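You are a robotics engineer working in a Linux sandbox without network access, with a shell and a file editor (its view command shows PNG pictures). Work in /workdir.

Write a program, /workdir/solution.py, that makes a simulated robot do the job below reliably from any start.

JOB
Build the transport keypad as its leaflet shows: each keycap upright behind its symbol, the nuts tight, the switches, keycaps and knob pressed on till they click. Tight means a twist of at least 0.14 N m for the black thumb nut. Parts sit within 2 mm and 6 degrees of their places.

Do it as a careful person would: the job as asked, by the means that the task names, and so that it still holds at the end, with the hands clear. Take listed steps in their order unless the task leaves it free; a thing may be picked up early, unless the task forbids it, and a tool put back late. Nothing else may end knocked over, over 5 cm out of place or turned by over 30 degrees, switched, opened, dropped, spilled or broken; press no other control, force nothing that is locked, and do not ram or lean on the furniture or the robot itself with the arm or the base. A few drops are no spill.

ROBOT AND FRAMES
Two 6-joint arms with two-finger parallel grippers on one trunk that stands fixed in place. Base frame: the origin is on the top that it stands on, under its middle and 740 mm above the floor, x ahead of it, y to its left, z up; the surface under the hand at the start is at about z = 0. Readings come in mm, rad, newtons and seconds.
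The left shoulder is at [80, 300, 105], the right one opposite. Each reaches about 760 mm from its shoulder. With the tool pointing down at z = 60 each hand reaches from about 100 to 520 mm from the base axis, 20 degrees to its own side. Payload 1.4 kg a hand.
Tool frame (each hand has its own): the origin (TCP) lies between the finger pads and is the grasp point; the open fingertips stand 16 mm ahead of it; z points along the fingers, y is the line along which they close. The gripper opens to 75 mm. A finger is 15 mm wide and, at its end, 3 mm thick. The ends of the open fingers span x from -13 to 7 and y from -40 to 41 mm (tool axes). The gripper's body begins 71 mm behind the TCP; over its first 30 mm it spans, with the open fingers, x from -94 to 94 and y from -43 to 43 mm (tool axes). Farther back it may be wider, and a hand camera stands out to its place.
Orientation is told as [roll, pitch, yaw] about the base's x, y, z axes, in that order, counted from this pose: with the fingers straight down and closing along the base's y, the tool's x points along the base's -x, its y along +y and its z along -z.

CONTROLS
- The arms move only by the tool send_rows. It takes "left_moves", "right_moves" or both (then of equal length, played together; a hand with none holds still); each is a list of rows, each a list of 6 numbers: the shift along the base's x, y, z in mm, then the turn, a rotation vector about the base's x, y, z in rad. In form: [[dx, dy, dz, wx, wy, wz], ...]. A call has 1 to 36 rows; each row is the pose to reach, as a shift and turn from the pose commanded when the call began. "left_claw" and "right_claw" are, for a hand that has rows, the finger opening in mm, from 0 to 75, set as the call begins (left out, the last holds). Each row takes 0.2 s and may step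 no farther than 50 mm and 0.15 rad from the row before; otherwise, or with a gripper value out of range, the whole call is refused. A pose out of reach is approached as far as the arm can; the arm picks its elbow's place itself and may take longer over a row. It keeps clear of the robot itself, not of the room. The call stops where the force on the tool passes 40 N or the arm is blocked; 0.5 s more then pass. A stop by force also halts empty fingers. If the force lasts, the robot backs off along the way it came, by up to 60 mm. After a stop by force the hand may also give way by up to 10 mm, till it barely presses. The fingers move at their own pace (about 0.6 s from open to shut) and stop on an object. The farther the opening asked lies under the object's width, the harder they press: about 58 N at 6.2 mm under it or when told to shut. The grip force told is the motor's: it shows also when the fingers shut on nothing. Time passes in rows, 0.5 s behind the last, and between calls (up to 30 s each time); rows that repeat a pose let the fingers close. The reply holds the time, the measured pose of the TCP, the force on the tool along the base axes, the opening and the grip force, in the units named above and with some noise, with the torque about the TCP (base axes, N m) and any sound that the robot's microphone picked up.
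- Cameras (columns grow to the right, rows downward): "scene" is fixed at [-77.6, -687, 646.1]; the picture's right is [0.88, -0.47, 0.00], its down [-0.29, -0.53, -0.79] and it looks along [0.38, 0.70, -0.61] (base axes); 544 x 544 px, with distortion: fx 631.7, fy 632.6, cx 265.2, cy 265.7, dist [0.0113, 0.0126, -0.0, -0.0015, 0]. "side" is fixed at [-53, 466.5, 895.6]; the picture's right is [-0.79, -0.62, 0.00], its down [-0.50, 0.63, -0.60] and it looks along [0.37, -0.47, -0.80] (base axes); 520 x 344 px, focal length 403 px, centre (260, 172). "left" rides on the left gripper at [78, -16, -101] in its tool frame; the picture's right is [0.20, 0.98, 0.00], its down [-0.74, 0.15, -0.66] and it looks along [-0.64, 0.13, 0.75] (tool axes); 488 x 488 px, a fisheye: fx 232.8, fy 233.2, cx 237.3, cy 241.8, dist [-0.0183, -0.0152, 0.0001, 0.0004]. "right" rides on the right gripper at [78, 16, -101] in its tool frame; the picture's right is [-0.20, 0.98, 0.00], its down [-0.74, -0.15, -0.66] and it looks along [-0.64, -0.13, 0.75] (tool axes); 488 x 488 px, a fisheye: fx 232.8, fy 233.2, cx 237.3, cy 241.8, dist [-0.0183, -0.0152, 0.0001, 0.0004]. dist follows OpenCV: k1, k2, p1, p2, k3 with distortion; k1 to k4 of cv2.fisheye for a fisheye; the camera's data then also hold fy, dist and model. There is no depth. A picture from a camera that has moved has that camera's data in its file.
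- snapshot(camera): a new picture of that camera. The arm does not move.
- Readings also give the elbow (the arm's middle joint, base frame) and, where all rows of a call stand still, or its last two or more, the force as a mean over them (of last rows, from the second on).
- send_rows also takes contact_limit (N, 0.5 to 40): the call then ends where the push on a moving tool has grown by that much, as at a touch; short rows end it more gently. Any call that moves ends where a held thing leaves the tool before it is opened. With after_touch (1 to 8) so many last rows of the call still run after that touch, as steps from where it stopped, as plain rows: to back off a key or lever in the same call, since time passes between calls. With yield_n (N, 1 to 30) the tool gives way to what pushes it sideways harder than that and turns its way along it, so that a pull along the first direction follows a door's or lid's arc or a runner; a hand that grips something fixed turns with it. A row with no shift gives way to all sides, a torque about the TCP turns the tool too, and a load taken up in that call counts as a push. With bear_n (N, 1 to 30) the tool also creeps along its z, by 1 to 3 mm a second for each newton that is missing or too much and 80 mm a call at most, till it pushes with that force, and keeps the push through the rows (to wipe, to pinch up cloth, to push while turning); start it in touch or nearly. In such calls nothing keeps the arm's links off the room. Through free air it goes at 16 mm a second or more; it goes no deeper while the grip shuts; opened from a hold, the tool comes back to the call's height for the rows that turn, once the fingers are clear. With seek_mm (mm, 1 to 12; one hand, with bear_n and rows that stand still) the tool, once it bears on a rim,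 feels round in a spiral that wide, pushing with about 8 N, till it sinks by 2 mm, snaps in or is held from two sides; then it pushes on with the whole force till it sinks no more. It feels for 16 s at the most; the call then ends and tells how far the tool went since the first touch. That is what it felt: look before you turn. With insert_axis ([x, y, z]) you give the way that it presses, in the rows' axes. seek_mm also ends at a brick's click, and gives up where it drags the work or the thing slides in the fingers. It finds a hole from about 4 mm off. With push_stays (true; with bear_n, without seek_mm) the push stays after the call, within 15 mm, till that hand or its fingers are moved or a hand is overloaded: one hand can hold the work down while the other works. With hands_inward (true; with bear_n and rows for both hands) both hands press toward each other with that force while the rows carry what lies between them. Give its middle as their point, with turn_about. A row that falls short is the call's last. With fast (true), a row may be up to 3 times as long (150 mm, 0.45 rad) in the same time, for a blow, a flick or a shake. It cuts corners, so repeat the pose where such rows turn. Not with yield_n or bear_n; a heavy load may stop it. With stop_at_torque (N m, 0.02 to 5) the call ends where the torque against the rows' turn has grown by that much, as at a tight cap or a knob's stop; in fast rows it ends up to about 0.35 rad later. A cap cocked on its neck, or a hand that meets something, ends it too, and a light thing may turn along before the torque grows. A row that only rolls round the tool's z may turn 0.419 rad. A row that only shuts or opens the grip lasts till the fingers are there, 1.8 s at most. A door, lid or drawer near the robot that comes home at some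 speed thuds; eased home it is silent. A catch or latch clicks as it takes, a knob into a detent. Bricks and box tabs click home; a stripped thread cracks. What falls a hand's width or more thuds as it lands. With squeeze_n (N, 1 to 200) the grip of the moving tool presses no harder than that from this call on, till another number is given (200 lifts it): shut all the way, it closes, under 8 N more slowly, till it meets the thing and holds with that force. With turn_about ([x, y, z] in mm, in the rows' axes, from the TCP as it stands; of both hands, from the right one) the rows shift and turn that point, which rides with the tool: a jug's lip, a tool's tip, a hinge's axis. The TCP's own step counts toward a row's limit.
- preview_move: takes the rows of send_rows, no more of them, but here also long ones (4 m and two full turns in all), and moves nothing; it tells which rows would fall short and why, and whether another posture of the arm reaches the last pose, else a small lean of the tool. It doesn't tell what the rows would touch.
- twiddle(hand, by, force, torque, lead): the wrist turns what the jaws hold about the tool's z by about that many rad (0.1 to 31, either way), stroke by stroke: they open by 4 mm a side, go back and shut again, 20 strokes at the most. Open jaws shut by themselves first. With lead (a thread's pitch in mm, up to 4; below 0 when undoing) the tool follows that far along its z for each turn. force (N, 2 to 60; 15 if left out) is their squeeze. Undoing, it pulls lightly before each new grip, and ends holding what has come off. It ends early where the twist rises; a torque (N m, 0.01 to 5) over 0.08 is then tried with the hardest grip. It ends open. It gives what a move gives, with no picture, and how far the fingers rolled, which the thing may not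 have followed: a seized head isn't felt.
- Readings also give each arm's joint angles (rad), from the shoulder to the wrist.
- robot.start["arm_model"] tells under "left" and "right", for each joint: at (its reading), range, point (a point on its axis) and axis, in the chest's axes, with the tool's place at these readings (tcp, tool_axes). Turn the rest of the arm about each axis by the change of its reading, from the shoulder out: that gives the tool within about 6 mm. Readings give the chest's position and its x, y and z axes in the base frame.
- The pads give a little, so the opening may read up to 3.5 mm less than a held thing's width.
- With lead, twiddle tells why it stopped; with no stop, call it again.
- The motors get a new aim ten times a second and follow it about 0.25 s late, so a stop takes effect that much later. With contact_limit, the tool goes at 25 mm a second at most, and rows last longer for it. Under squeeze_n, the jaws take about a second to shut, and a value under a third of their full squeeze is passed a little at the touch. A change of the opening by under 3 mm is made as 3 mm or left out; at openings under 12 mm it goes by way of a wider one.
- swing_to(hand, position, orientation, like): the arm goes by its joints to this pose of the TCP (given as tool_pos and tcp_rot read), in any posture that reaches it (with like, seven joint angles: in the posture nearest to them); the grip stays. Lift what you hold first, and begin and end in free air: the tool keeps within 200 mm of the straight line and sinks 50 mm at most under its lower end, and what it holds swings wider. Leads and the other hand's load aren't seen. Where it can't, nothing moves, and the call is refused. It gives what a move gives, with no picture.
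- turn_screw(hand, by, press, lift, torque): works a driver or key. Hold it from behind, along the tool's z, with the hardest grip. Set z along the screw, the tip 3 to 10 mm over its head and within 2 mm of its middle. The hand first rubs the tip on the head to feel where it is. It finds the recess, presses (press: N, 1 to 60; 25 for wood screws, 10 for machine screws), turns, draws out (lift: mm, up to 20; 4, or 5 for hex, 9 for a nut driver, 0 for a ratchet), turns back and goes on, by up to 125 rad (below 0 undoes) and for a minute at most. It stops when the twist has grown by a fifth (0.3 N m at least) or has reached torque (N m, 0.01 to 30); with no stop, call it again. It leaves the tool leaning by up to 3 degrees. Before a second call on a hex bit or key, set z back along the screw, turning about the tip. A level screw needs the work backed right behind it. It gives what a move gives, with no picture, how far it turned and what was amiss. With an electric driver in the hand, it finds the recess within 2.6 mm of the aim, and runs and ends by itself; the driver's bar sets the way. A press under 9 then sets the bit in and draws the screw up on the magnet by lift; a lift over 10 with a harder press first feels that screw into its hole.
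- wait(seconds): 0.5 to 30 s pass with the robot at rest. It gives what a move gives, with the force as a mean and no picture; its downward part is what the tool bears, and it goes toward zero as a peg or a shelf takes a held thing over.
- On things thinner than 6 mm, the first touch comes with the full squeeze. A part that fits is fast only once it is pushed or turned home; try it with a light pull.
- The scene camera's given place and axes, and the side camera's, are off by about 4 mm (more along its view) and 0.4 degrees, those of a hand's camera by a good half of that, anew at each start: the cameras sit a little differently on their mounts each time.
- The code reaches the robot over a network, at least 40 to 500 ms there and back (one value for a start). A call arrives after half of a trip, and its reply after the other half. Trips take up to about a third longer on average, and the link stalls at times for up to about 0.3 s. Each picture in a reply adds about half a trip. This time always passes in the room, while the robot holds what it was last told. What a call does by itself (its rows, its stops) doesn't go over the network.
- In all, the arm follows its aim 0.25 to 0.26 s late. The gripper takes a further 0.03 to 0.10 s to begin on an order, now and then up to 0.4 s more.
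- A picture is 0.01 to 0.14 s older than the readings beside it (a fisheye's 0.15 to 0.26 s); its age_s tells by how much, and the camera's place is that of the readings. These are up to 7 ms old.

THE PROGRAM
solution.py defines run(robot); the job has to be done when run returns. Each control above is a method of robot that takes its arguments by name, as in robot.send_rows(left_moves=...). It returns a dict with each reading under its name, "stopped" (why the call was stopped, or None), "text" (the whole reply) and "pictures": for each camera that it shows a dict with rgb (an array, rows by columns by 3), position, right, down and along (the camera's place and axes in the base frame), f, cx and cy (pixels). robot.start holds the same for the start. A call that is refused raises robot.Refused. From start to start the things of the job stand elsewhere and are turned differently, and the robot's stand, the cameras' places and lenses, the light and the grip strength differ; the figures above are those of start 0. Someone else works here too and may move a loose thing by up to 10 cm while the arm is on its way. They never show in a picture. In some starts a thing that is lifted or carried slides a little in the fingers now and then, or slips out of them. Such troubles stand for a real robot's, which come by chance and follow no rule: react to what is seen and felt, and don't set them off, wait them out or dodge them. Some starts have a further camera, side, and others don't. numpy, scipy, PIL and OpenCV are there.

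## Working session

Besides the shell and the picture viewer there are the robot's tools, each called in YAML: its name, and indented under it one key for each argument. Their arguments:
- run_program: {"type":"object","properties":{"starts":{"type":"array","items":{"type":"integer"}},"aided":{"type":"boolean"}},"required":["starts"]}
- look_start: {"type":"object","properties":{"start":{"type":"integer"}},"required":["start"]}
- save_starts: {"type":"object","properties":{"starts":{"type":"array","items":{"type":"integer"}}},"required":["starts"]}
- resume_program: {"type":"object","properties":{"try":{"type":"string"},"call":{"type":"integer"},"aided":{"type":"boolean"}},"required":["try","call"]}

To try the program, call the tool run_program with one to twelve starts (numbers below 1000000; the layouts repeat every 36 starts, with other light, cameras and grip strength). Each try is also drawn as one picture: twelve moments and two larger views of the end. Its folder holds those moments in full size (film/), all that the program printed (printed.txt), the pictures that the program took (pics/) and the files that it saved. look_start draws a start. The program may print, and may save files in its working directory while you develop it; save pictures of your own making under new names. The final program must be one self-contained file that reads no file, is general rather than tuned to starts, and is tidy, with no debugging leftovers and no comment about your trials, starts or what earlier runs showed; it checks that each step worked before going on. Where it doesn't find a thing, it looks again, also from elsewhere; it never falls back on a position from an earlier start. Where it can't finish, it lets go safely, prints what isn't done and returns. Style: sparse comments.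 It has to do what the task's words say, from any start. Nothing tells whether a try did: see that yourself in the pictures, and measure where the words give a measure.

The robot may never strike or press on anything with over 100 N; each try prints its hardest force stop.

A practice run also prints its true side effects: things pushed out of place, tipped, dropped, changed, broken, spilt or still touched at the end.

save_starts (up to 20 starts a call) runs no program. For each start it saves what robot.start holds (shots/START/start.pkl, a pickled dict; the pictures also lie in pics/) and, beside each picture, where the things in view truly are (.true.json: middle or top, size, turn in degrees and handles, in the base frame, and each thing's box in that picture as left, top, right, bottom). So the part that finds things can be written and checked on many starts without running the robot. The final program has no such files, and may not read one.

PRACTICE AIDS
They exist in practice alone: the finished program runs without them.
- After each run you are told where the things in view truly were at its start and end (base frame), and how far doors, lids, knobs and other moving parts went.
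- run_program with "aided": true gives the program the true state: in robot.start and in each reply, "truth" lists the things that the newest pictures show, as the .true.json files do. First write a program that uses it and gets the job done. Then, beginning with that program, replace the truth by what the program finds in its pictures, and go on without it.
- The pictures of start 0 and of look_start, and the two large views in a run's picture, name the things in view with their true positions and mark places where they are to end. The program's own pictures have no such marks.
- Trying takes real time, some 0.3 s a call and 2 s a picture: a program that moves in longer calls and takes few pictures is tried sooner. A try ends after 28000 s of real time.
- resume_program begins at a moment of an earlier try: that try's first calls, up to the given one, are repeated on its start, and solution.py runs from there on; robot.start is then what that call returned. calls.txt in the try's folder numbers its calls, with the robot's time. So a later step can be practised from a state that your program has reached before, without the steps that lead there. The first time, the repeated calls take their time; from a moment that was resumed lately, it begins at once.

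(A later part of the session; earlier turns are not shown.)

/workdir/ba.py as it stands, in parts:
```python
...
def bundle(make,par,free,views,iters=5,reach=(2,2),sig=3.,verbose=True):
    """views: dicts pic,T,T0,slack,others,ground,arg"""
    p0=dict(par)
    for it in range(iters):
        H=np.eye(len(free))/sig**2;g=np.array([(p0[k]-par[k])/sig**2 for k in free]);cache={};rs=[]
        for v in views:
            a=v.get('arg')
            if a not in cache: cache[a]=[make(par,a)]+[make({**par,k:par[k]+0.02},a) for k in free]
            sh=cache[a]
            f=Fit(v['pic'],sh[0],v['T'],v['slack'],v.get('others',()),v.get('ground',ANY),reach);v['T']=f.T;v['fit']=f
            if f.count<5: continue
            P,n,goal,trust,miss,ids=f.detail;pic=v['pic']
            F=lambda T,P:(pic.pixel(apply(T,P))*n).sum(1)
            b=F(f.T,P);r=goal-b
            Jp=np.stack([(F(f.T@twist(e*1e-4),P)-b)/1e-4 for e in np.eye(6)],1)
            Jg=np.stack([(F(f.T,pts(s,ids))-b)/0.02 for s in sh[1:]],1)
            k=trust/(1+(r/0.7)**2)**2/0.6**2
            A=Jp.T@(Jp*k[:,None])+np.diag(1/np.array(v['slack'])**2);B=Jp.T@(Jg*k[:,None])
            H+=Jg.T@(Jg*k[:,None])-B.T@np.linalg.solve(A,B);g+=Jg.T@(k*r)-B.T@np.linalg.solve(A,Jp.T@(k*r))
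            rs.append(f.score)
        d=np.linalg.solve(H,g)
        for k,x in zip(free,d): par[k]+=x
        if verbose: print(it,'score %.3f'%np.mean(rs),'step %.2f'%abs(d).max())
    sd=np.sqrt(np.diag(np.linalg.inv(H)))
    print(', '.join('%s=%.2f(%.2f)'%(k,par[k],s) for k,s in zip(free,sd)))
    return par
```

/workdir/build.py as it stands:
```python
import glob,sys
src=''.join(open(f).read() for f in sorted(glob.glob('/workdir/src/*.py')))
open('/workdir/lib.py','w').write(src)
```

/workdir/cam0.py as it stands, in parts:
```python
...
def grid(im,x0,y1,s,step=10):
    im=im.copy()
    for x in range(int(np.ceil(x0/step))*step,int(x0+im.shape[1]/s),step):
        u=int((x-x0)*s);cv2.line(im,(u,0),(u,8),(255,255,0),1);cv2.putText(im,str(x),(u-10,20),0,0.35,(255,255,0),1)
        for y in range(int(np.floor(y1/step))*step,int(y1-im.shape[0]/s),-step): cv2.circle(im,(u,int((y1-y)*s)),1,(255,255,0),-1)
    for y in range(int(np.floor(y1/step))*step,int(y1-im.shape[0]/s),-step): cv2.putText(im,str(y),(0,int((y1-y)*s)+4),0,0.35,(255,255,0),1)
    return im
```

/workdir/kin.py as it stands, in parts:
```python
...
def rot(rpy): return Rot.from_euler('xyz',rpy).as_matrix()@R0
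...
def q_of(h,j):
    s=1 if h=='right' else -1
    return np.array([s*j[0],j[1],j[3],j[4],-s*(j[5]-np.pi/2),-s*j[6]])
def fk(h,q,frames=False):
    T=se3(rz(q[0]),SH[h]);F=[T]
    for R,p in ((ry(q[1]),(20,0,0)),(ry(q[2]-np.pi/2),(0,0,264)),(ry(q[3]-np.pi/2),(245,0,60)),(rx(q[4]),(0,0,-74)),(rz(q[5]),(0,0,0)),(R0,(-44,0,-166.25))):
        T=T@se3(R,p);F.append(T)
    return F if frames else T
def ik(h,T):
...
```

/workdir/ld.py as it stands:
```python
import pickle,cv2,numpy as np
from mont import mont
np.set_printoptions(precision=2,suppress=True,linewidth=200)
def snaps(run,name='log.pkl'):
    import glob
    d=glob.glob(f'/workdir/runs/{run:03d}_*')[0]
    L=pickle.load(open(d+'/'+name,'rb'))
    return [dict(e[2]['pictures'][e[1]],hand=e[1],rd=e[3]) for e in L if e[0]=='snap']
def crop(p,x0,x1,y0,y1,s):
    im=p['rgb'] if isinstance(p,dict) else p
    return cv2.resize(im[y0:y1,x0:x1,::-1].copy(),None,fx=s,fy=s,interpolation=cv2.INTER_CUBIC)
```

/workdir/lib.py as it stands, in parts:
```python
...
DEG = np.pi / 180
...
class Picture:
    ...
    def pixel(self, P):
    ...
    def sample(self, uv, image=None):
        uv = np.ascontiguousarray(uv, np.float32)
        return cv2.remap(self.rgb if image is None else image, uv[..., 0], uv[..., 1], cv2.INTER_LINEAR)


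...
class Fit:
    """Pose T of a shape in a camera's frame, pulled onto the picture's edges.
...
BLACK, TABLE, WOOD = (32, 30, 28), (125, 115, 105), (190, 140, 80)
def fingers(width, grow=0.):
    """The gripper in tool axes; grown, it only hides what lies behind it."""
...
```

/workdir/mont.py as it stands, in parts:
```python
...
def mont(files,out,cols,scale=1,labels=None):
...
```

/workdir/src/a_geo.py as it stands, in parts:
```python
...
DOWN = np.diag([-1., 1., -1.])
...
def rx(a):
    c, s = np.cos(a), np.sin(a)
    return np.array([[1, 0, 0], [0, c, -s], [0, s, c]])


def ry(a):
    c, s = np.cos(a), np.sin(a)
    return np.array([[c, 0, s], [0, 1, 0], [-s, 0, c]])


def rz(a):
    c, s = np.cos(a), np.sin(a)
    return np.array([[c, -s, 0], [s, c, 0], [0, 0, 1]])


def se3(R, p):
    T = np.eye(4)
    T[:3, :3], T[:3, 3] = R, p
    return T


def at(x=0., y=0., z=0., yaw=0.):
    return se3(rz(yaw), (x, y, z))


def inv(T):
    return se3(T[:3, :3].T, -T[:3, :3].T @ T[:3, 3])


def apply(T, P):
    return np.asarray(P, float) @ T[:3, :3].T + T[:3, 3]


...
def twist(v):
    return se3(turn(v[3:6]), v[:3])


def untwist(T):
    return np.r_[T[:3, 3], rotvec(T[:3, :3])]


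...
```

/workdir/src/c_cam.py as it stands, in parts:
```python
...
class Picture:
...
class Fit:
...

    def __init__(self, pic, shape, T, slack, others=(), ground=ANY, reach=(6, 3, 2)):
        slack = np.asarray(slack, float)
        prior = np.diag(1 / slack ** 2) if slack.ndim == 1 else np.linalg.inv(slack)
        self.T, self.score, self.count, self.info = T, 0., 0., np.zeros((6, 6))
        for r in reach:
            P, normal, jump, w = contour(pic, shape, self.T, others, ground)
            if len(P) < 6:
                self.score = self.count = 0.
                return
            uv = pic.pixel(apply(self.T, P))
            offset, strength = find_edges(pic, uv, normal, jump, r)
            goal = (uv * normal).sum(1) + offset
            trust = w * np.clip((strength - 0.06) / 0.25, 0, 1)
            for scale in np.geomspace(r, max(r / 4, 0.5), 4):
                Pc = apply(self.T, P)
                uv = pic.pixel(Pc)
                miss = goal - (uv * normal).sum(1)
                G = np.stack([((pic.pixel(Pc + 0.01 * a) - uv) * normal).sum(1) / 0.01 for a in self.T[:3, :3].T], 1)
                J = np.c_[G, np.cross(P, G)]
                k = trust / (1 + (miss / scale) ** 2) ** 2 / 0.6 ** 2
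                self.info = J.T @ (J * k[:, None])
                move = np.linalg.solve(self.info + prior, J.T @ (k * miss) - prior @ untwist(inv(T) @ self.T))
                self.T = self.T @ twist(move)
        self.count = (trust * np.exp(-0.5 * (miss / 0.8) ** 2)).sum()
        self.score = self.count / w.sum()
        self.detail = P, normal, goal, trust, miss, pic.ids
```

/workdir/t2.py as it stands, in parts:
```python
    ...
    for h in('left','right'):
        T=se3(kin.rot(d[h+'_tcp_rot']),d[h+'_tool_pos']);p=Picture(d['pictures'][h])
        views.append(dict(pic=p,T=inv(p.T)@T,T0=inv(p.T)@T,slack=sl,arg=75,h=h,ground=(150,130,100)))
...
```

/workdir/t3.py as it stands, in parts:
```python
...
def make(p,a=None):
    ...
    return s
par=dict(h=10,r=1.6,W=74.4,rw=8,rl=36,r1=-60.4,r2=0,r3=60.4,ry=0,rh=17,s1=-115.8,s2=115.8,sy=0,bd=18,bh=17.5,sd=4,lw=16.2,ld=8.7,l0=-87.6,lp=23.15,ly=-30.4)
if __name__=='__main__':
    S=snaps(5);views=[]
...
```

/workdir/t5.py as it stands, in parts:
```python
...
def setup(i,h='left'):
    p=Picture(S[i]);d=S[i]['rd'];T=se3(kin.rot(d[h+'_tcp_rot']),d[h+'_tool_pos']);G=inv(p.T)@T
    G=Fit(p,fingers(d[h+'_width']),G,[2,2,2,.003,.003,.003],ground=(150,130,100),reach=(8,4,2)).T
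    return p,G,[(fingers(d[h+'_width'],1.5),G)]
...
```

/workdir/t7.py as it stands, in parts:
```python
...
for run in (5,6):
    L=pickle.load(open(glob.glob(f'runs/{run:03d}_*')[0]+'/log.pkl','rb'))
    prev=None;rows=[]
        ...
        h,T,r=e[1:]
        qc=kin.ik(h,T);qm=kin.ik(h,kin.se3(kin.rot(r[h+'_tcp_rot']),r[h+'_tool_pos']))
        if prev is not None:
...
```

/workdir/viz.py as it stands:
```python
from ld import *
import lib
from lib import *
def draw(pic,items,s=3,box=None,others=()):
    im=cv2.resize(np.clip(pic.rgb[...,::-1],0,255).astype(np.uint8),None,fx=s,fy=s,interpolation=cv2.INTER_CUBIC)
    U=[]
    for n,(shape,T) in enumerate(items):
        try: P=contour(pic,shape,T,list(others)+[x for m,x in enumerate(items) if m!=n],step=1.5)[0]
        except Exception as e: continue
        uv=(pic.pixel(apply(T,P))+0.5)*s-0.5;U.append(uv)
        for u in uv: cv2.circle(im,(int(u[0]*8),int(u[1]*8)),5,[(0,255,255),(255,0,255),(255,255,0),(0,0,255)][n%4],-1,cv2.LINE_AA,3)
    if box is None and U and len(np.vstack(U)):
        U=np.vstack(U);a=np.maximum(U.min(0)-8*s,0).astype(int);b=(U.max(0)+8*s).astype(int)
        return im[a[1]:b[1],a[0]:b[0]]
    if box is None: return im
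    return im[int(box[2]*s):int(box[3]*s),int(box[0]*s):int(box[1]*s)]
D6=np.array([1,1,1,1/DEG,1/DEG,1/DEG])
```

```bash
cd /workdir && cat >> src/a_geo.py <<'E'

def carry(T):
    """Takes a small motion given in the axes T is placed in to T's own axes."""
    R, A = T[:3, :3].T, np.zeros((6, 6))
    A[:3, :3] = A[3:, 3:] = R
    A[:3, 3:] = R @ np.cross(np.eye(3), T[:3, 3]).T
    return A

E
cat > src/b_kin.py <<'E'

# ---------------------------------------------------------------- arm kinematics

FEET = {'left': np.array([60., 300., 105.]), 'right': np.array([60., -300., 105.])}
UPPER, FORE, CRANK = 264., np.hypot(245, 60), np.arctan2(60, 245)
WRIST = np.array([-44, 0, -166.25])
AXES = (2, 1, 1, 1, 0, 2)
LOW = np.array([-1.9, -1.45, 0.42, -1.48, -1.4, -1.98])
HIGH = np.array([1.9, 1.95, 3.0, 1.48, 1.4, 1.98])


def forward(foot, q):
    """The frames of the six joints and of the tool."""
    frames = [foot @ at(yaw=q[0])]
    for R, p in ((ry(q[1]), (20, 0, 0)), (ry(q[2] - np.pi / 2), (0, 0, UPPER)), (ry(q[3] - np.pi / 2), (245, 0, 60)),
                 (rx(q[4]), (0, 0, -74)), (rz(q[5]), (0, 0, 0)), (DOWN, WRIST)):
        frames.append(frames[-1] @ se3(R, p))
    return frames


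def inverse(hand, T):
    """Joint angles for a tool pose; one out of reach gives angles beyond the limits."""
    C = apply(T, WRIST) - FEET[hand]
    swing = np.arctan2(C[1], C[0])
    M = rz(-swing) @ T[:3, :3] @ DOWN
    pitch, lean, roll = np.arctan2(M[0, 2], M[2, 2]), np.arcsin(-M[1, 2]), np.arctan2(M[1, 0], M[1, 1])
    W = rz(-swing) @ C + ry(pitch) @ (0, 0, 74) - (20, 0, 0)
    span = np.hypot(W[0], W[2])
    bend = np.arccos(np.clip((UPPER ** 2 + FORE ** 2 - span ** 2) / (2 * UPPER * FORE), -1, 1))
    lift = np.arctan2(W[0], W[2]) - np.arccos(np.clip((UPPER ** 2 + span ** 2 - FORE ** 2) / (2 * UPPER * span), -1, 1))
    elbow = np.pi - bend + CRANK
    return np.array([swing, lift, elbow, pitch + np.pi - lift - elbow, lean, roll])

E
cat > src/e_map.py <<'E'

# ---------------------------------------------------------------- what is known

class Belief:
    """One Kalman filter over the arms' errors and the poses of all things."""

    def __init__(self):
        self.P, self.members = np.zeros((0, 0)), []

    def join(self, member, size):
        n = len(self.P)
        self.P = np.pad(self.P, (0, size))
        self.members.append(member)
        return slice(n, n + size)

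    def reset(self, slot, spread):
        self.P[slot], self.P[:, slot] = 0, 0
        self.loosen(slot, spread)

    def loosen(self, slot, spread):
        self.P[slot, slot] += covariance(spread)

    def update(self, H, info, pull):
        PH = self.P @ H.T
        K = PH @ np.linalg.inv(np.eye(len(H)) + info @ H @ PH)
        self.P -= K @ info @ PH.T
        self.P = (self.P + self.P.T) / 2
        change = K @ pull
        for member in self.members:
            member.shift(change[member.slot])


def covariance(spread):
    spread = np.asarray(spread, float)
    return np.diag(spread ** 2) if spread.ndim == 1 else spread


class Thing:
    """A body whose pose T is kept relative to its parent: the table, a hand or another thing."""

    def __init__(self, belief, kind, shape):
        self.belief, self.kind, self.shape = belief, kind, shape
        self.parent, self.T, self.slot = None, None, belief.join(self, 6)

    def put(self, T, spread, parent=None):
        self.T, self.parent = T, parent
        self.belief.reset(self.slot, spread)

    def shift(self, change):
        if self.T is not None:
            self.T = self.T @ twist(change)

    @property
    def pose(self):
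        return self.parent.pose @ self.T if self.parent else self.T

    def jacobian(self):
        J = carry(self.T) @ self.parent.jacobian() if self.parent else np.zeros((6, len(self.belief.P)))
        J[:, self.slot] += np.eye(6)
        return J


class Hand:
    """Where a hand and its camera truly are, given the readings.

    The errors are: foot pose, joint offsets, backlash, sag, a local remainder and the camera's mount."""

    SPREAD = np.array([[2, 2, 3, .02, .02, .001], [.03] * 6, [.003] * 6, [.012] * 6,
                       [.3, .3, .3, .003, .003, .003], [2, 2, 3, .006, .006, .006]])

    def __init__(self, belief, name, start):
        self.belief, self.name, self.slot = belief, name, belief.join(self, 36)
        belief.reset(self.slot, self.SPREAD.ravel())
        self.errors, self.play = np.zeros((6, 6)), np.zeros(6)
        self.read = self.reading(start)
        self.q, self.width = inverse(name, self.read), start[name + '_width']
        self.mount = inv(self.read) @ Picture(start['pictures'][name]).T

    def reading(self, reply):
        return se3(Rotation.from_euler('xyz', reply[self.name + '_tcp_rot']).as_matrix() @ DOWN, reply[self.name + '_tool_pos'])

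    def shift(self, change):
        self.errors += change.reshape(6, 6)

    def follow(self, read):
        """Take a new reading: the backlash follows the joints and the local remainder fades."""
        q = inverse(self.name, read)
        self.play = np.clip(self.play + (q - self.q) / 0.003, -1, 1)
        fresh = 1 - np.exp(-abs(q - self.q).max() / 0.15)
        keep, P = np.sqrt(1 - fresh), self.belief.P
        local = slice(self.slot.start + 24, self.slot.start + 30)
        self.errors[4] *= keep
        P[local] *= keep
        P[:, local] *= keep
        self.belief.loosen(self.slot, (self.SPREAD * np.array([[.01], [.01], [.01], [.01], [1], [0]])).ravel() * np.sqrt(fresh))
        self.read, self.q = read, q

    def chain(self, q):
        foot = at(*FEET[self.name]) @ twist(self.errors[0])
        frames = forward(foot, q)
        load = (frames[5][:3, 3] + frames[6][:3, 3]) / 2
        moment = np.array([np.cross(load - F[:3, 3], (0, 0, -1)) @ F[:3, a] / 300 for F, a in zip(frames, AXES)])
        frames = forward(foot, q + self.errors[1] + self.errors[2] * self.play + self.errors[3] * moment)
        return foot, frames, moment, frames[6] @ twist(self.errors[4])

    @property
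    def pose(self):
        return self.chain(self.q)[-1]

    @property
    def lens(self):
        return self.mount @ twist(self.errors[5])

    def jacobian(self):
        foot, frames, moment, T = self.chain(self.q)
        joints = np.stack([carry(inv(F) @ T)[:, 3 + a] for F, a in zip(frames, AXES)], 1)
        J = np.zeros((6, len(self.belief.P)))
        J[:, self.slot][:, :30] = np.hstack([carry(inv(foot) @ T), joints, joints * self.play, joints * moment, np.eye(6)])
        return J

    def camera_jacobian(self):
        J = carry(self.lens) @ self.jacobian()
        J[:, self.slot][:, 30:] += np.eye(6)
        return J

    def as_read(self, goal):
        """The reading at which the hand is truly at goal."""
        read = goal
        for _ in range(3):
            read = read @ inv(self.chain(inverse(self.name, read))[-1]) @ goal
        return read

E
python - <<'E'
import re
s=open('/workdir/src/c_cam.py').read()
s=s.replace("""        slack = np.asarray(slack, float)
        prior = np.diag(1 / slack ** 2) if slack.ndim == 1 else np.linalg.inv(slack)
        self.T, self.score, self.count, self.info = T, 0., 0., np.zeros((6, 6))
""","""        prior = np.linalg.inv(covariance(slack))
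        self.T, self.score, self.count = T if start is None else start, 0., 0.
""").replace("reach=(6, 3, 2)):","reach=(6, 3, 2), start=None):").replace("""        self.count = (trust""","""        self.pull = (self.info + prior) @ untwist(inv(T) @ self.T)
        self.count = (trust""")
open('/workdir/src/c_cam.py','w').write(s)
E
cat > t8.py <<'E'
from viz import *
rng=np.random.default_rng(0)
T=twist(rng.normal(size=6)*[50,50,50,1,1,1]);v=rng.normal(size=6)*1e-4
print(untwist(inv(T)@twist(v)@T)/1e-4,carry(T)@v/1e-4)
d=pickle.load(open('shots/0/start.pkl','rb'))
b=Belief();h=Hand(b,'left',d)
print(h.q,untwist(inv(h.pose)@h.read),h.mount)
h.play[:]=1
J=h.camera_jacobian();C=h.pose@h.lens;dx=rng.normal(size=36)*h.SPREAD.ravel()*0.01;h.shift(dx)
print(untwist(inv(C)@h.pose@h.lens)*D6*100,J@dx*D6*100)
np.set_printoptions(precision=4)
for i in range(4):
    d=pickle.load(open(f'shots/{i}/start.pkl','rb'));print(untwist(Hand(b,'left',d).mount))
print({k:v for k,v in d['pictures']['left'].items() if k!='rgb'})
E
python build.py; python t8.py
```

```text
[ 4.2  45.6  10.76 -1.18 -0.12  0.76] [ 4.2  45.6  10.76 -1.18 -0.12  0.76]
[-0.01  0.45  1.33  1.38 -0.01  0.01] [-0.  0.  0.  0. -0.  0.] [[   0.2    -0.74   -0.64   77.73]
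 [   0.98    0.15    0.13  -16.21]
 [  -0.     -0.66    0.75 -100.83]
 [   0.      0.      0.      1.  ]]
[ 7.04 -4.25 -1.5   2.85 -0.01 -1.4 ] [ 7.04 -4.25 -1.5   2.85 -0.01 -1.4 ]
[  77.7318  -16.2062 -100.8304   -0.5998   -0.4874    1.3025]
[  78.6502  -16.2493 -100.9993   -0.5992   -0.4891    1.3036]
[  77.7726  -15.9567 -101.08     -0.5983   -0.4878    1.3055]
[  78.1326  -16.8029 -100.4307   -0.5998   -0.4889    1.3046]
{'position': array([321.2, 280.2, 214.4]), 'right': array([-0.202 ,  0.9794, -0.0013]), 'down': array([0.7531, 0.1562, 0.639 ]), 'along': array([ 0.6261,  0.1281, -0.7692]), 'f': 232.8, 'cx': 237.3, 'cy': 241.8, 'fy': 233.2, 'dist': array([-0.0183, -0.0152,  0.0001,  0.0004]), 'model': 'fisheye', 'age_s': 0.163}
```

```bash
cd /workdir && cat > t8.py <<'E'
from viz import *
import kin
np.set_printoptions(precision=3)
for run,h in((5,'right'),(6,'left')):
    M=[]
    for s in snaps(run):
        d=s['rd'];T=se3(kin.rot(d[h+'_tcp_rot']),d[h+'_tool_pos'])
        M.append(inv(T)@Picture(s).T)
    E=np.array([untwist(m@inv(M[0]))*D6 for m in M])
    print(untwist(M[0]),E.mean(0),E.std(0),np.median(abs(E-np.median(E,0)),0)*1.48)
    print(E[:12])
for h in('left','right'):
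  M=[untwist(Hand(Belief(),h,pickle.load(open(f'shots/{i}/start.pkl','rb'))).mount) for i in range(36)]
  print(np.mean(M,0),np.std(M,0))
E
python t8.py
```

```text
[  78.376   14.366 -100.373   -0.517   -0.631    1.688] [-0.071  0.249  0.002  0.054  0.034  0.074] [1.069 0.482 0.287 0.038 0.051 0.04 ] [1.105 0.426 0.213 0.042 0.057 0.041]
[[-0.     0.    -0.     0.     0.     0.   ]
 [-1.217  0.114  0.006  0.062  0.052  0.122]
 [-1.47   0.274  0.184  0.124  0.123  0.127]
 [-1.396  0.35   0.032 -0.001  0.123  0.041]
 [-1.197  0.434  0.269  0.018  0.121  0.056]
 [-1.337  0.442  0.177  0.046  0.069  0.039]
 [-1.313  0.576  0.097  0.036  0.105  0.136]
 [ 1.211  0.502  0.212  0.097 -0.031  0.051]
 [ 1.408  0.344 -0.038  0.077 -0.054  0.035]
 [ 1.17   0.504 -0.363  0.08   0.046  0.078]
 [ 1.309  0.302  0.253  0.065  0.013  0.079]
 [ 1.262  0.585 -0.032  0.058  0.002  0.071]]
[  78.006  -16.402 -100.879   -0.599   -0.489    1.304] [-0.014  0.065  0.126  0.01   0.028  0.002] [0.306 0.238 0.175 0.058 0.058 0.037] [0.213 0.125 0.168 0.059 0.053 0.034]
[[ 0.    -0.    -0.     0.     0.     0.   ]
 [-0.363  0.052  0.086 -0.023 -0.021  0.025]
 [-0.201  0.102  0.212  0.044  0.007 -0.024]
 [-0.01  -0.035 -0.03   0.021  0.046 -0.003]
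 [-0.083 -0.373  0.23   0.039  0.058  0.021]
 [ 0.28  -0.18   0.257  0.084  0.076  0.065]
 [ 0.515  0.142  0.145  0.012  0.114 -0.009]
 [ 0.326 -0.043  0.121  0.028  0.093  0.078]
 [ 0.598 -0.09   0.283 -0.019  0.149  0.047]
 [ 0.764 -0.139  0.568  0.031  0.147  0.016]
 [ 0.934  0.083  0.477  0.     0.157 -0.002]
 [-0.226  0.283 -0.062 -0.027 -0.034 -0.034]]
[  78.154  -16.243 -100.8     -0.599   -0.488    1.304] [0.265 0.278 0.204 0.001 0.001 0.001]
[  77.987   15.945 -100.341   -0.515   -0.633    1.69 ] [1.123 1.089 0.17  0.001 0.001 0.001]
```

```bash
cd /workdir && cat > t8.py <<'E'
from viz import *
import kin
np.set_printoptions(precision=2)
M0=twist([78,16,-101,-0.515,-0.633,1.69])
h='right'
for s in snaps(5)[:34]:
    d=s['rd'];T=se3(kin.rot(d[h+'_tcp_rot']),d[h+'_tool_pos']);Tj=kin.fk(h,kin.q_of(h,d[h+'_joint angles']));Tc=Picture(s).T@inv(M0)
    print(T[:3,3],'joint',Tj[:3,3]-T[:3,3],'cam',Tc[:3,3]-T[:3,3],(kin.ik(h,Tc)-kin.ik(h,T))/DEG)
for i in range(12):
    d=pickle.load(open(f'shots/{i}/start.pkl','rb'));s=d['pictures'][h]
    T=se3(kin.rot(d[h+'_tcp_rot']),d[h+'_tool_pos']);Tj=kin.fk(h,kin.q_of(h,d[h+'_joint angles']));Tc=Picture(s).T@inv(M0)
    print(T[:3,3],'joint',Tj[:3,3]-T[:3,3],'cam',Tc[:3,3]-T[:3,3],s['position'])
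E
python t8.py
```

```text
[330.2 -60.5 121. ] joint [ 0.32 -0.17  0.19] cam [ 0.06 -1.3  -0.65] [-0.17 -0.26  0.54 -0.33  0.09  0.31]
[235.   37.1  65. ] joint [-0.16  0.16 -0.05] cam [ 0.3  -1.42 -0.65] [-0.18 -0.23  0.49 -0.3   0.05  0.19]
[274.   19.8  65.6] joint [ 0.19  0.02 -0.11] cam [ 0.6  -1.38 -0.83] [-0.24 -0.07  0.32 -0.2   0.11  0.25]
[314.8  -0.6  66.8] joint [0.13 0.18 0.42] cam [ 0.57 -1.29 -0.68] [-0.24 -0.13  0.38 -0.3   0.15  0.34]
[355.4 -19.3  66.3] joint [ 0.04 -0.35 -0.05] cam [ 0.43 -1.12 -0.91] [-0.21 -0.09  0.37 -0.31  0.14  0.29]
[395.9 -39.7  65.6] joint [-0.01  0.12 -0.34] cam [ 0.55 -1.18 -0.82] [-0.19 -0.05  0.28 -0.25  0.08  0.29]
[438.1 -59.2  66.8] joint [0.13 0.58 0.43] cam [ 0.59 -1.05 -0.74] [-0.19 -0.02  0.22 -0.2   0.12  0.19]
[390.3 -38.5  64.4] joint [ 0.1  -0.64 -0.4 ] cam [ 0.   -1.72 -0.85] [-0.16 -0.45  0.98 -0.56  0.02  0.25]
[351.7 -20.6  61.6] joint [-0.25 -0.44 -0.19] cam [ 0.07 -1.97 -0.59] [-0.19 -0.46  0.91 -0.49  0.04  0.29]
[315.1  -1.2  62.5] joint [ 0.32 -0.1   0.37] cam [ 0.03 -1.68 -0.27] [-0.14 -0.3   0.57 -0.22  0.01  0.2 ]
[277.1  16.9  63. ] joint [ 0.27 -0.07 -0.24] cam [ 0.14 -1.9  -0.88] [-0.16 -0.37  0.8  -0.42  0.03  0.22]
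[239.3  34.7  63.6] joint [-0.13  0.07 -0.14] cam [-0.09 -1.73 -0.6 ] [-0.11 -0.4   0.77 -0.38  0.04  0.18]
[200.   53.   63.4] joint [ 0.14 -0.26 -0.16] cam [ 0.07 -1.9  -0.54] [-0.11 -0.43  0.82 -0.39  0.02  0.15]
[299.9 -17.2 105.1] joint [-0.22  0.34  0.26] cam [ 0.1  -1.92 -0.63] [-0.2  -0.41  0.79 -0.38  0.08  0.29]
[299.6 -98.9 100.4] joint [-0.08 -0.07 -0.16] cam [ 0.06 -1.9  -0.61] [-0.26 -0.26  0.48 -0.2   0.08  0.37]
[ 329.9 -119.9   70.3] joint [-0.03  0.03  0.24] cam [-0.11 -1.53 -0.42] [-0.27 -0.18  0.27 -0.07  0.13  0.24]
[260.3 -90.9  69.3] joint [-0.04 -0.08  0.02] cam [ 0.09 -1.84 -0.73] [-0.36 -0.23  0.36 -0.08  0.24  0.39]
[300.5 -19.9  90.7] joint [-0.57 -0.02 -0.04] cam [ 0.12 -1.93 -0.3 ] [-0.21 -0.35  0.55 -0.2   0.07  0.21]
[299.6 -19.4  90.5] joint [-0.39  0.73  0.11] cam [-0.32 -1.43 -0.71] [-0.08 -0.36  0.71 -0.37  0.01  0.2 ]
[299.1 -18.8  88.7] joint [0.31 0.13 0.05] cam [ 0.23 -1.48 -0.44] [-0.19 -0.21  0.44 -0.22  0.08  0.28]
[300.4 -19.5  89.4] joint [ 0.01  0.1  -0.19] cam [ 0.19 -1.82 -0.98] [-0.29 -0.25  0.58 -0.36  0.11  0.28]
[ 331.1 -249.6   99. ] joint [ 0.59 -0.01 -0.01] cam [ 0.2  -1.45 -1.03] [-0.33  0.06  0.18 -0.19  0.15  0.41]
[ 270.4 -229.6   56.3] joint [0.23 0.19 0.05] cam [ 0.13 -1.25 -0.79] [-0.25  0.01  0.18 -0.19 -0.01  0.32]
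[ 270.5 -319.6   55.5] joint [-0.34  0.15 -0.22] cam [ 0.23 -1.37 -0.55] [-0.32  0.15 -0.01 -0.1   0.04  0.37]
[ 340.  -340.1   55.8] joint [-0.06  0.21 -0.12] cam [ 0.52 -1.21 -0.68] [-0.24  0.22 -0.11 -0.06  0.08  0.25]
[ 339.6 -240.8   54.6] joint [0.23 0.36 0.62] cam [ 0.27 -1.31 -0.56] [-0.27  0.    0.12 -0.17  0.09  0.35]
[ 441.  -223.6   54.2] joint [-0.45 -0.06 -0.27] cam [ 0.27 -1.41 -0.63] [-0.2   0.05  0.07 -0.09  0.03  0.24]
[ 470.4 -224.2   54.4] joint [-0.32  0.33  0.59] cam [ 0.22 -1.29 -0.34] [-0.19  0.04  0.02 -0.03  0.1   0.26]
[ 438.9 -329.9   52. ] joint [-0.11  0.24 -0.39] cam [ 0.19 -1.39 -1.  ] [-0.17  0.16 -0.01 -0.09 -0.01  0.3 ]
[ 402.4 -300.2   78.5] joint [ 0.16  0.44 -0.01] cam [ 0.35 -1.47 -0.98] [-0.24  0.14  0.02 -0.12  0.07  0.32]
[ 400.8 -300.3   78.1] joint [-0.26  0.45 -0.26] cam [ 0.33 -1.37 -0.66] [-0.22  0.14 -0.05 -0.04  0.06  0.31]
[ 400.1 -299.8   78.3] joint [-0.28  0.04 -0.32] cam [ 0.14 -1.52 -0.89] [-0.22  0.05  0.13 -0.19 -0.    0.24]
[ 400.1 -299.7   78.4] joint [ 0.25 -0.33 -0.01] cam [ 0.18 -1.45 -0.82] [-0.23  0.14 -0.   -0.06  0.06  0.33]
[ 399.9 -299.7   78.5] joint [-0.03  0.1  -0.02] cam [ 0.36 -1.65 -0.66] [-0.26  0.12 -0.02 -0.07  0.05  0.31]
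[ 398.  -297.1  119.1] joint [ 0.07 -0.18 -0.08] cam [ 0.56 -1.33 -0.55] [ 323.9 -282.8  222.1]
[ 398.3 -296.2  119.1] joint [0.2  0.01 0.32] cam [-1.13  1.75 -0.81] [ 322.4 -279.1  221.8]
[ 399.2 -296.9  118.7] joint [0.5  0.31 0.47] cam [ 1.17 -0.81 -0.68] [ 325.4 -281.8  221.3]
[ 398.8 -296.1  118.8] joint [-0.03 -0.09 -0.07] cam [-0.2  -1.18 -0.79] [ 323.8 -281.9  221.5]
[ 399.1 -296.   116.9] joint [-0.18 -0.28 -0.3 ] cam [-0.34 -1.29 -0.91] [ 323.5 -282.3  219.2]
[ 398.8 -296.2  118.6] joint [-0.5   0.01  0.37] cam [ 0.58 -1.12 -0.55] [ 324.7 -281.8  221.6]
[ 398.1 -296.8  119.1] joint [ 0.2  -0.01 -0.13] cam [-1.86 -0.2  -0.85] [ 321.3 -282.8  221.8]
[ 398.8 -297.   118.9] joint [ 0.46 -0.28 -0.14] cam [ 0.78 -1.32 -0.71] [ 324.5 -282.5  221.4]
[ 399.4 -296.4  116.9] joint [-0.02 -0.03 -0.08] cam [-1.43  0.44 -0.76] [ 322.8 -280.2  219.3]
[ 395.1 -296.6  123.8] joint [ 0.07 -0.37 -0.23] cam [-1.98 -0.46 -0.92] [ 319.3 -281.9  227.1]
[ 397.2 -296.2  120.7] joint [ 0.08 -0.33 -0.45] cam [-1.14 -0.95 -0.92] [ 321.6 -281.7  223.5]
[ 398.9 -296.4  119.2] joint [-0.11  0.39 -0.52] cam [-1.07 -0.62 -0.6 ] [ 322.5 -281.6  221.7]
```

```bash
cd /workdir && python - <<'E'
s=open('src/e_map.py').read()
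s=s.replace("""        self.mount = inv(self.read) @ Picture(start['pictures'][name]).T
""","""        self.mount = se3((inv(self.read) @ Picture(start['pictures'][name]).T)[:3, :3], (78, 16 if name == 'right' else -16, -101))
""")
open('src/e_map.py','w').write(s)
E
cat > t9.py <<'E'
# offline EKF over a recorded run, then small part geometry
from ba import *
import t3,t6,glob
def blunt(fit,floor):
    k=np.linalg.inv(np.eye(6)+fit.info@covariance(floor));return k@fit.info,k@fit.pull
def observe(b,h,pic,th,others,ground,floor=(.15,.15,.15,.002,.002,.002)):
    C=h.pose@h.lens;Z=inv(C)@th.pose
    H=th.jacobian()-carry(Z)@h.camera_jacobian();S=H@b.P@H.T+covariance(floor)
    oth=[(fingers(h.width,1.5),inv(h.lens))]+[(o.shape,inv(C)@o.pose) for o in others]
    sd=np.sqrt(np.diag(S))
    if sd[:2].max()>4:
        f=max((Fit(pic,th.shape,Z,S,oth,ground,(12,8,4,2),start=Z@at(dx*sd[0],dy*sd[1])) for dx in(-1,0,1) for dy in (-1,0,1)),key=lambda f:f.count)
    else: f=Fit(pic,th.shape,Z,S,oth,ground)
    e=untwist(inv(Z)@f.T)*D6
    if f.score>0.5 and f.count>15: b.update(H,*blunt(f,floor))
    return f,e,sd*D6
def calib(b,h,pic):
    Z=inv(h.lens);H=np.zeros((6,len(b.P)));H[:,h.slot][:,30:]=-carry(Z)
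    floor=(.2,.2,.2,.002,.002,.002)
    f=Fit(pic,fingers(h.width),Z,H@b.P@H.T+covariance(floor),ground=(150,130,100),reach=(8,4,2))
    b.update(H,*blunt(f,floor));return f
def replay(run,name,setup,verbose=True):
    L=pickle.load(open(glob.glob(f'runs/{run:03d}_*')[0]+'/log.pkl','rb'))
    b=Belief();h=Hand(b,name,L[0][1]);calib(b,h,Picture(L[0][1]['pictures'][name]))
    use=setup(b);i=0;out=[]
    for e in L[1:]:
        if e[0]=='move': h.follow(h.reading(e[3]));h.width=e[3][name+'_width']
        else:
            pic=Picture(e[2]['pictures'][name])
            for th,others,ground in use(i):
                f,d,sd=observe(b,h,pic,th,others,ground)
                if verbose: print(i,th.kind,'%.2f %3d'%(f.score,f.count),d,sd)
            out.append(dict(pic=pic,q=h.q.copy(),play=h.play.copy(),width=h.width));i+=1
    h.errors[4]=0
    for o in out:
        h.q,h.play=o['q'],o['play'];o['C']=h.pose@h.lens;o['G']=inv(h.lens)
    print(h.errors*np.array([D6,D6[3]*np.ones(6),D6[3]*np.ones(6),D6[3]*np.ones(6),D6,D6]))
    return b,h,out
def mkbase(b,T):
    p=pickle.load(open('t3.pkl','rb'))[0];k=0.994
    sh=t3.make({a:v for a,v in p.items()})
    P=dict(h=10,r=1.6,W=74,rw=8,rl=36,r1=-60,r2=0,r3=60,ry=0,rh=17,s1=-115,s2=115,sy=0,bd=18,bh=17.5,sd=4.4,lw=16,ld=8.6,l0=-87,lp=23,ly=-30.2)
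    src=open('t3.py').read().split("par=dict")[0].replace('262','260.5');g={};exec(src,g)
    th=Thing(b,'base',g['make'](P));th.put(T,(3,3,.1,.001,.001,.02));return th
if __name__=='__main__':
    def s5(b):
        base=mkbase(b,at(314,-1,0,154*DEG));return lambda i:[(base,[],TABLE)] if i<28 else []
    b,h,o5=replay(5,'right',s5);print(untwist(b.members[1].pose)*D6)
    def s6(b):
        d=pickle.load(open('shots/14/start.pkl','rb'))
        import json
        tr=[t for t in json.load(open('shots/14/pics/000_scene.true.json'))['things'] if 'base' in t['name']][0]
        base=mkbase(b,at(*tr['centre'][:2],0,tr['yaw']*DEG))
        plate=Thing(b,'plate',t6.plate(t6.pp));plate.put(at(374,368,19.5,-89*DEG),(3,3,.5,.002,.002,.02))
        board=Thing(b,'board',t6.board(t6.pb));board.put(at(413,473,21,-54*DEG),(5,5,8,.1,.1,.03))
        return lambda i:[(plate,[board],(160,120,70)),(board,[],(160,130,100))] if i<21 else [(base,[],TABLE)] if i>30 else []
    b,h,o6=replay(6,'left',s6);print([untwist(m.pose)*D6 for m in b.members[1:]])
    pickle.dump((o5,o6),open('t9.pkl','wb'))
E
python build.py; time python t9.py
```

```text
0 base 0.93 464 [ 1.69 -3.48  6.84 -0.57 -1.56 -2.63] [15.95 15.59 16.73  3.17  2.37  2.72]
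1 base 0.88 311 [ 2.33  1.41  1.36 -0.44 -0.51  0.11] [1.51 3.81 3.39 0.76 0.47 0.29]
2 base 0.88 438 [-1.96  1.56  0.28  0.05  0.04 -0.27] [2.4  1.29 0.97 0.31 0.28 0.52]
3 base 0.89 566 [-0.16 -0.09 -0.42  0.18  0.08 -0.11] [0.42 0.5  0.43 0.23 0.22 0.21]
4 base 0.87 531 [-0.19  0.01  0.55  0.04  0.   -0.05] [0.42 0.51 0.49 0.23 0.22 0.2 ]
5 base 0.95 489 [-0.02 -0.23  0.24  0.13 -0.1  -0.06] [0.43 0.53 0.53 0.23 0.23 0.21]
6 base 0.92 358 [-0.37  0.25  0.22  0.06  0.12  0.07] [0.48 0.67 0.65 0.24 0.24 0.22]
7 base 0.91 535 [-0.29  0.56  0.49  0.57  0.01 -0.1 ] [0.72 0.81 0.74 0.34 0.31 0.25]
8 base 0.90 532 [ 0.13 -0.2  -0.05  0.   -0.03  0.03] [0.41 0.43 0.39 0.23 0.22 0.23]
9 base 0.91 532 [-0.06 -0.01 -0.23  0.05  0.    0.06] [0.41 0.36 0.35 0.2  0.2  0.19]
10 base 0.91 544 [-0.06 -0.01  0.31  0.03 -0.05  0.07] [0.37 0.38 0.37 0.2  0.2  0.18]
11 base 0.91 488 [-0.    0.04 -0.05  0.14 -0.01  0.01] [0.37 0.42 0.4  0.2  0.2  0.18]
12 base 0.92 460 [ 0.3   0.16 -0.46  0.12  0.02  0.07] [0.38 0.47 0.46 0.2  0.21 0.18]
13 base 0.91 445 [-0.06 -0.24  0.54  0.02  0.01  0.06] [0.6  0.64 0.93 0.24 0.23 0.22]
14 base 0.91 271 [ 0.04  0.23  0.02 -0.09  0.03 -0.03] [0.71 0.68 0.95 0.26 0.25 0.22]
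15 base 0.79 271 [ 0.5  -0.84  0.56 -0.28 -0.05  0.09] [1.02 1.1  1.2  0.31 0.3  0.23]
16 base 0.84 276 [ 0.41 -0.48  0.18 -0.15 -0.15  0.11] [0.73 0.57 0.6  0.23 0.23 0.23]
17 base 0.93 524 [-0.   -0.28 -0.42  0.03  0.23 -0.01] [0.64 0.66 0.59 0.26 0.26 0.23]
18 base 0.90 436 [ 0.11  0.07  0.19  0.04 -0.09  0.03] [0.54 0.54 0.47 0.23 0.23 0.23]
19 base 0.93 514 [ 0.11  0.17 -0.22  0.1  -0.02 -0.08] [0.55 0.58 0.5  0.24 0.23 0.23]
20 base 0.95 548 [-0.01  0.31  0.12  0.19  0.08  0.12] [0.59 0.59 0.47 0.26 0.25 0.23]
21 base 0.87 173 [-0.26  0.45 -0.14 -0.14 -0.   -0.04] [1.08 0.76 1.12 0.25 0.28 0.23]
22 base 0.80  99 [ 0.01  0.1   0.31 -0.09 -0.13 -0.05] [0.96 0.58 0.93 0.23 0.25 0.22]
23 base 0.64  36 [-0.21  0.64 -2.71  0.34  0.13 -0.02] [1.12 0.62 1.19 0.24 0.27 0.22]
24 base 0.67  35 [ 0.45 -0.25  1.88 -0.29 -0.    0.09] [1.03 0.77 1.14 0.23 0.26 0.22]
25 base 0.82 120 [-0.43  0.29 -0.09 -0.03 -0.02 -0.07] [0.82 0.69 0.89 0.22 0.25 0.22]
26 base 0.92  79 [-0.89  0.11  0.08 -0.11  0.16 -0.08] [0.69 0.86 0.97 0.23 0.24 0.22]
27 base 0.91  55 [ 0.64  0.31  0.57 -0.02 -0.13  0.09] [0.57 0.85 0.92 0.22 0.23 0.21]
[[-0.15  0.39 -4.88  0.17 -1.52  0.  ]
 [ 0.4   0.81  0.17 -0.21 -0.76  2.4 ]
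 [-0.13 -0.02 -0.   -0.01 -0.03 -0.01]
 [-0.12  0.34  0.13  0.4   0.45  0.  ]
 [ 0.    0.    0.    0.    0.    0.  ]
 [ 0.7  -0.93  0.85 -0.36  0.28  0.01]]
[314.05  -2.16   0.01   0.01   0.02 154.23]
0 plate 0.93 492 [-0.18 -0.79  0.75 -0.8   2.06  2.42] [12.96 14.09 13.65  3.32  2.17  2.72]
0 board 0.84 359 [-1.07 -1.03 -0.33 -2.04  1.13  1.15] [6.03 5.75 8.03 5.74 5.74 2.  ]
1 plate 0.98 495 [ 2.07 -0.26  0.93  0.06 -0.01 -0.17] [2.13 2.26 2.26 0.64 0.32 0.53]
1 board 0.81 212 [-0.09 -0.17  0.09  0.03  0.03  0.04] [0.43 0.36 0.47 0.29 0.25 0.24]
2 plate 0.97 427 [-0.08  0.31  0.59 -0.1   0.13 -0.03] [0.54 0.73 0.76 0.32 0.25 0.21]
2 board 0.73 137 [-0.05 -0.07  0.02  0.09 -0.08  0.02] [0.33 0.31 0.4  0.24 0.22 0.19]
3 plate 0.74 328 [-0.31  0.42 -0.82 -0.26  0.02  0.03] [0.69 0.84 0.99 0.31 0.24 0.25]
3 board 0.75 202 [ 0.11 -0.08  0.07  0.09 -0.   -0.02] [0.32 0.31 0.39 0.23 0.2  0.2 ]
4 plate 0.98 428 [-0.06 -0.44  0.24  0.03  0.06  0.05] [0.88 1.77 0.79 0.42 0.29 0.25]
4 board 0.83 306 [ 0.   -0.03 -0.   -0.07  0.02  0.05] [0.29 0.29 0.35 0.22 0.2  0.19]
5 plate 0.99 286 [-0.16  0.98  0.45  0.12  0.07  0.07] [0.55 0.72 0.75 0.28 0.26 0.23]
5 board 0.89 441 [ 0.13  0.16 -0.24 -0.11 -0.03  0.01] [0.28 0.27 0.36 0.23 0.21 0.17]
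6 plate 0.98 317 [ 0.16  0.24  0.38 -0.25 -0.19 -0.16] [0.83 0.81 0.87 0.32 0.34 0.24]
6 board 0.89 365 [ 0.02  0.25  0.09  0.18 -0.06  0.01] [0.28 0.26 0.39 0.25 0.22 0.17]
7 plate 0.92 401 [ 0.35 -0.16  0.05 -0.15 -0.2  -0.05] [0.54 0.47 0.49 0.27 0.24 0.22]
7 board 0.77 171 [-0.18  0.04  0.07  0.12 -0.02  0.04] [0.29 0.25 0.35 0.23 0.19 0.17]
8 plate 0.91 316 [-0.11  0.22 -0.18  0.03 -0.1  -0.08] [0.43 0.45 0.43 0.26 0.23 0.2 ]
8 board 0.87  46 [-0.22 -0.02  0.2   0.11 -0.11  0.09] [0.28 0.26 0.38 0.22 0.2  0.16]
9 plate 0.77 236 [-0.04 -0.27 -0.25 -0.1  -0.07  0.  ] [0.54 0.59 0.57 0.28 0.25 0.22]
9 board 0.86 273 [ 0.01  0.26  0.11  0.05 -0.05 -0.06] [0.29 0.27 0.36 0.2  0.2  0.17]
10 plate 0.98 226 [-0.17 -0.07  0.05  0.04  0.05 -0.08] [0.5  0.65 0.68 0.26 0.25 0.21]
10 board 0.74 301 [ 0.01  0.13  0.11  0.14 -0.07 -0.09] [0.26 0.25 0.35 0.21 0.2  0.16]
11 plate 0.98 145 [ 0.01 -0.1  -0.11  0.01  0.05 -0.09] [0.64 0.74 0.66 0.3  0.28 0.25]
11 board 0.87 380 [0.03 0.1  0.15 0.07 0.24 0.02] [0.33 0.26 0.38 0.24 0.25 0.17]
12 plate 0.99 310 [-0.17 -0.06  0.14 -0.08 -0.03 -0.01] [0.44 0.43 0.44 0.26 0.23 0.21]
12 board 0.87 303 [-0.01  0.01 -0.25 -0.05  0.1   0.13] [0.26 0.24 0.34 0.21 0.19 0.16]
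13 plate 0.98 411 [ 0.12  0.17  0.05  0.28 -0.04 -0.  ] [0.51 0.53 0.56 0.27 0.26 0.22]
13 board 0.70 109 [-0.11 -0.02 -0.09 -0.01  0.08  0.05] [0.28 0.25 0.37 0.21 0.2  0.16]
14 plate 0.48 173 [-0.33  0.5  -0.22 -0.    0.11 -0.  ] [0.71 0.86 0.78 0.3  0.26 0.23]
14 board 0.69 188 [ 0.26  0.29 -0.03  0.06  0.   -0.06] [0.9  0.8  1.01 0.29 0.27 0.24]
15 plate 0.49 124 [-0.2  -0.47 -0.14 -0.1   0.11 -0.02] [0.56 0.68 0.62 0.26 0.23 0.22]
15 board 0.69  77 [-0.55 -0.22 -0.05 -0.    0.03  0.12] [0.66 0.69 0.81 0.25 0.23 0.22]
16 plate 0.64 202 [ 0.03 -0.06  0.01  0.04  0.09 -0.04] [0.42 0.49 0.45 0.24 0.21 0.21]
16 board 0.77 123 [ 0.07  0.04 -0.06  0.02 -0.03 -0.04] [0.29 0.27 0.34 0.19 0.18 0.17]
17 plate 0.13   8 [-0.13 -0.24 -0.15 -0.04  0.13 -0.02] [0.52 0.46 0.54 0.24 0.21 0.22]
17 board 0.57  33 [-0.08 -0.01  0.05  0.01 -0.    0.02] [0.74 0.46 0.75 0.22 0.21 0.22]
18 plate 0.30  65 [-0.06 -0.03  0.27  0.11  0.11 -0.  ] [0.57 0.65 0.73 0.27 0.24 0.23]
18 board 0.83 148 [ 0.3  -0.1   0.21  0.31 -0.02 -0.07] [0.82 0.6  0.96 0.26 0.24 0.23]
19 plate 0.48  78 [ 0.59  0.33  0.08  0.06 -0.08 -0.04] [0.59 0.53 0.62 0.26 0.23 0.23]
19 board 0.00   0 [0. 0. 0. 0. 0. 0.] [0.78 0.54 0.84 0.25 0.24 0.23]
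20 plate 0.74 166 [ 0.4   0.   -0.21 -0.17 -0.06 -0.05] [0.68 0.67 0.67 0.26 0.23 0.23]
20 board 0.68 122 [-0.1  -0.18 -0.15 -0.07  0.04  0.02] [0.34 0.31 0.42 0.18 0.17 0.17]
31 base 0.93 374 [ 1.06  1.04  3.13 -0.42  0.1   0.02] [3.66 4.18 1.31 0.29 0.29 1.25]
32 base 0.89 459 [-0.19 -1.31  1.2  -0.17  0.24 -0.02] [0.77 0.97 0.83 0.29 0.26 0.29]
33 base 0.86 436 [-0.03 -0.23  0.24  0.08  0.13  0.08] [0.58 0.53 0.52 0.26 0.23 0.24]
34 base 0.87 526 [ 0.43 -0.03 -0.19  0.13  0.    0.02] [0.51 0.58 0.52 0.25 0.24 0.24]
35 base 0.86 504 [-0.08  0.09  0.23  0.08 -0.04  0.2 ] [0.55 0.55 0.51 0.26 0.25 0.24]
36 base 0.90 574 [ 0.56 -0.39  0.    0.22 -0.01 -0.09] [0.47 0.49 0.45 0.24 0.22 0.22]
37 base 0.93 548 [ 0.33  0.04 -0.34 -0.05 -0.05  0.11] [0.62 0.61 0.47 0.25 0.25 0.23]
38 base 0.79 421 [ 0.19 -0.29  0.2  -0.07  0.18 -0.09] [0.64 0.61 0.53 0.24 0.24 0.23]
39 base 0.87 429 [ 0.58  0.81 -0.17  0.2   0.08 -0.04] [0.57 0.59 0.48 0.24 0.23 0.22]
40 base 0.92 383 [-0.91 -0.62  0.04 -0.01  0.32 -0.08] [0.65 0.72 0.6  0.23 0.23 0.22]
[[-0.7   0.17 -3.49  0.37 -0.68  0.  ]
 [ 0.6  -0.15  0.34 -0.53 -2.14 -2.89]
 [-0.13 -0.01 -0.02 -0.03 -0.08 -0.03]
 [ 0.05  0.36 -0.04  0.73  0.31  0.03]
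 [ 0.    0.    0.    0.    0.    0.  ]
 [ 1.26 -0.94  2.87 -0.32 -0.1  -0.02]]
[array([346.67,  50.72,   0.05,   0.04,   0.05, -35.07]), array([374.75, 367.55,  18.36,   0.22,   0.01, -89.2 ]), array([413.26, 473.15,  20.09,  -0.72,   1.44, -53.6 ])]
real	0m10.925s
user	0m6.878s
sys	0m1.311s
```

```bash
cd /workdir && python - <<'E'
s=open('ba.py').read()
s=s.replace("f=Fit(v['pic'],sh[0],v['T'],v['slack'],v.get('others',()),v.get('ground',ANY),reach)","f=Fit(v['pic'],sh[0],v.get('T0',v['T']),v['slack'],v.get('others',()),v.get('ground',ANY),reach,start=v['T'])")
s=s.replace("g+=Jg.T@(k*r)-B.T@np.linalg.solve(A,Jp.T@(k*r))","g+=Jg.T@(k*r)-(0 if 'T0' in v else B.T@np.linalg.solve(A,Jp.T@(k*r)))")
open('ba.py','w').write(s)
E
cat > t10.py <<'E'
from ba import *
from cam0 import grid
o5,o6=pickle.load(open('t9.pkl','rb'))
def flat(o,xs,ys,z):
    X,Y=np.meshgrid(xs,ys);p=o['pic'];return np.clip(p.sample(p.pixel(apply(inv(o['C']),np.stack([X,Y,0*X+z],-1)))),0,255).astype(np.uint8)[...,::-1]
if __name__=='__main__':
    mont([grid(flat(o5[21],np.arange(150,520,.5),np.arange(-100,-470,-.5),18),150,-100,2),grid(flat(o5[22],np.arange(150,520,.5),np.arange(-100,-470,-.5),8),150,-100,2),grid(flat(o5[28],np.arange(150,520,.5),np.arange(-100,-470,-.5),8),150,-100,2),
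      grid(flat(o6[20],np.arange(130,500,.5),np.arange(550,180,-.5),8),130,550,2),grid(flat(o6[20],np.arange(130,500,.5),np.arange(550,180,-.5),19),130,550,2),grid(flat(o6[0],np.arange(130,500,.5),np.arange(550,180,-.5),18),130,550,2)],'v/a.png',3,0.85)
E
grep -A12 "def grid" cam0.py; python t10.py
```

```text
def grid(im,x0,y1,s,step=10):
    im=im.copy()
    for x in range(int(np.ceil(x0/step))*step,int(x0+im.shape[1]/s),step):
        u=int((x-x0)*s);cv2.line(im,(u,0),(u,8),(255,255,0),1);cv2.putText(im,str(x),(u-10,20),0,0.35,(255,255,0),1)
        for y in range(int(np.floor(y1/step))*step,int(y1-im.shape[0]/s),-step): cv2.circle(im,(u,int((y1-y)*s)),1,(255,255,0),-1)
    for y in range(int(np.floor(y1/step))*step,int(y1-im.shape[0]/s),-step): cv2.putText(im,str(y),(0,int((y1-y)*s)+4),0,0.35,(255,255,0),1)
    return im
```

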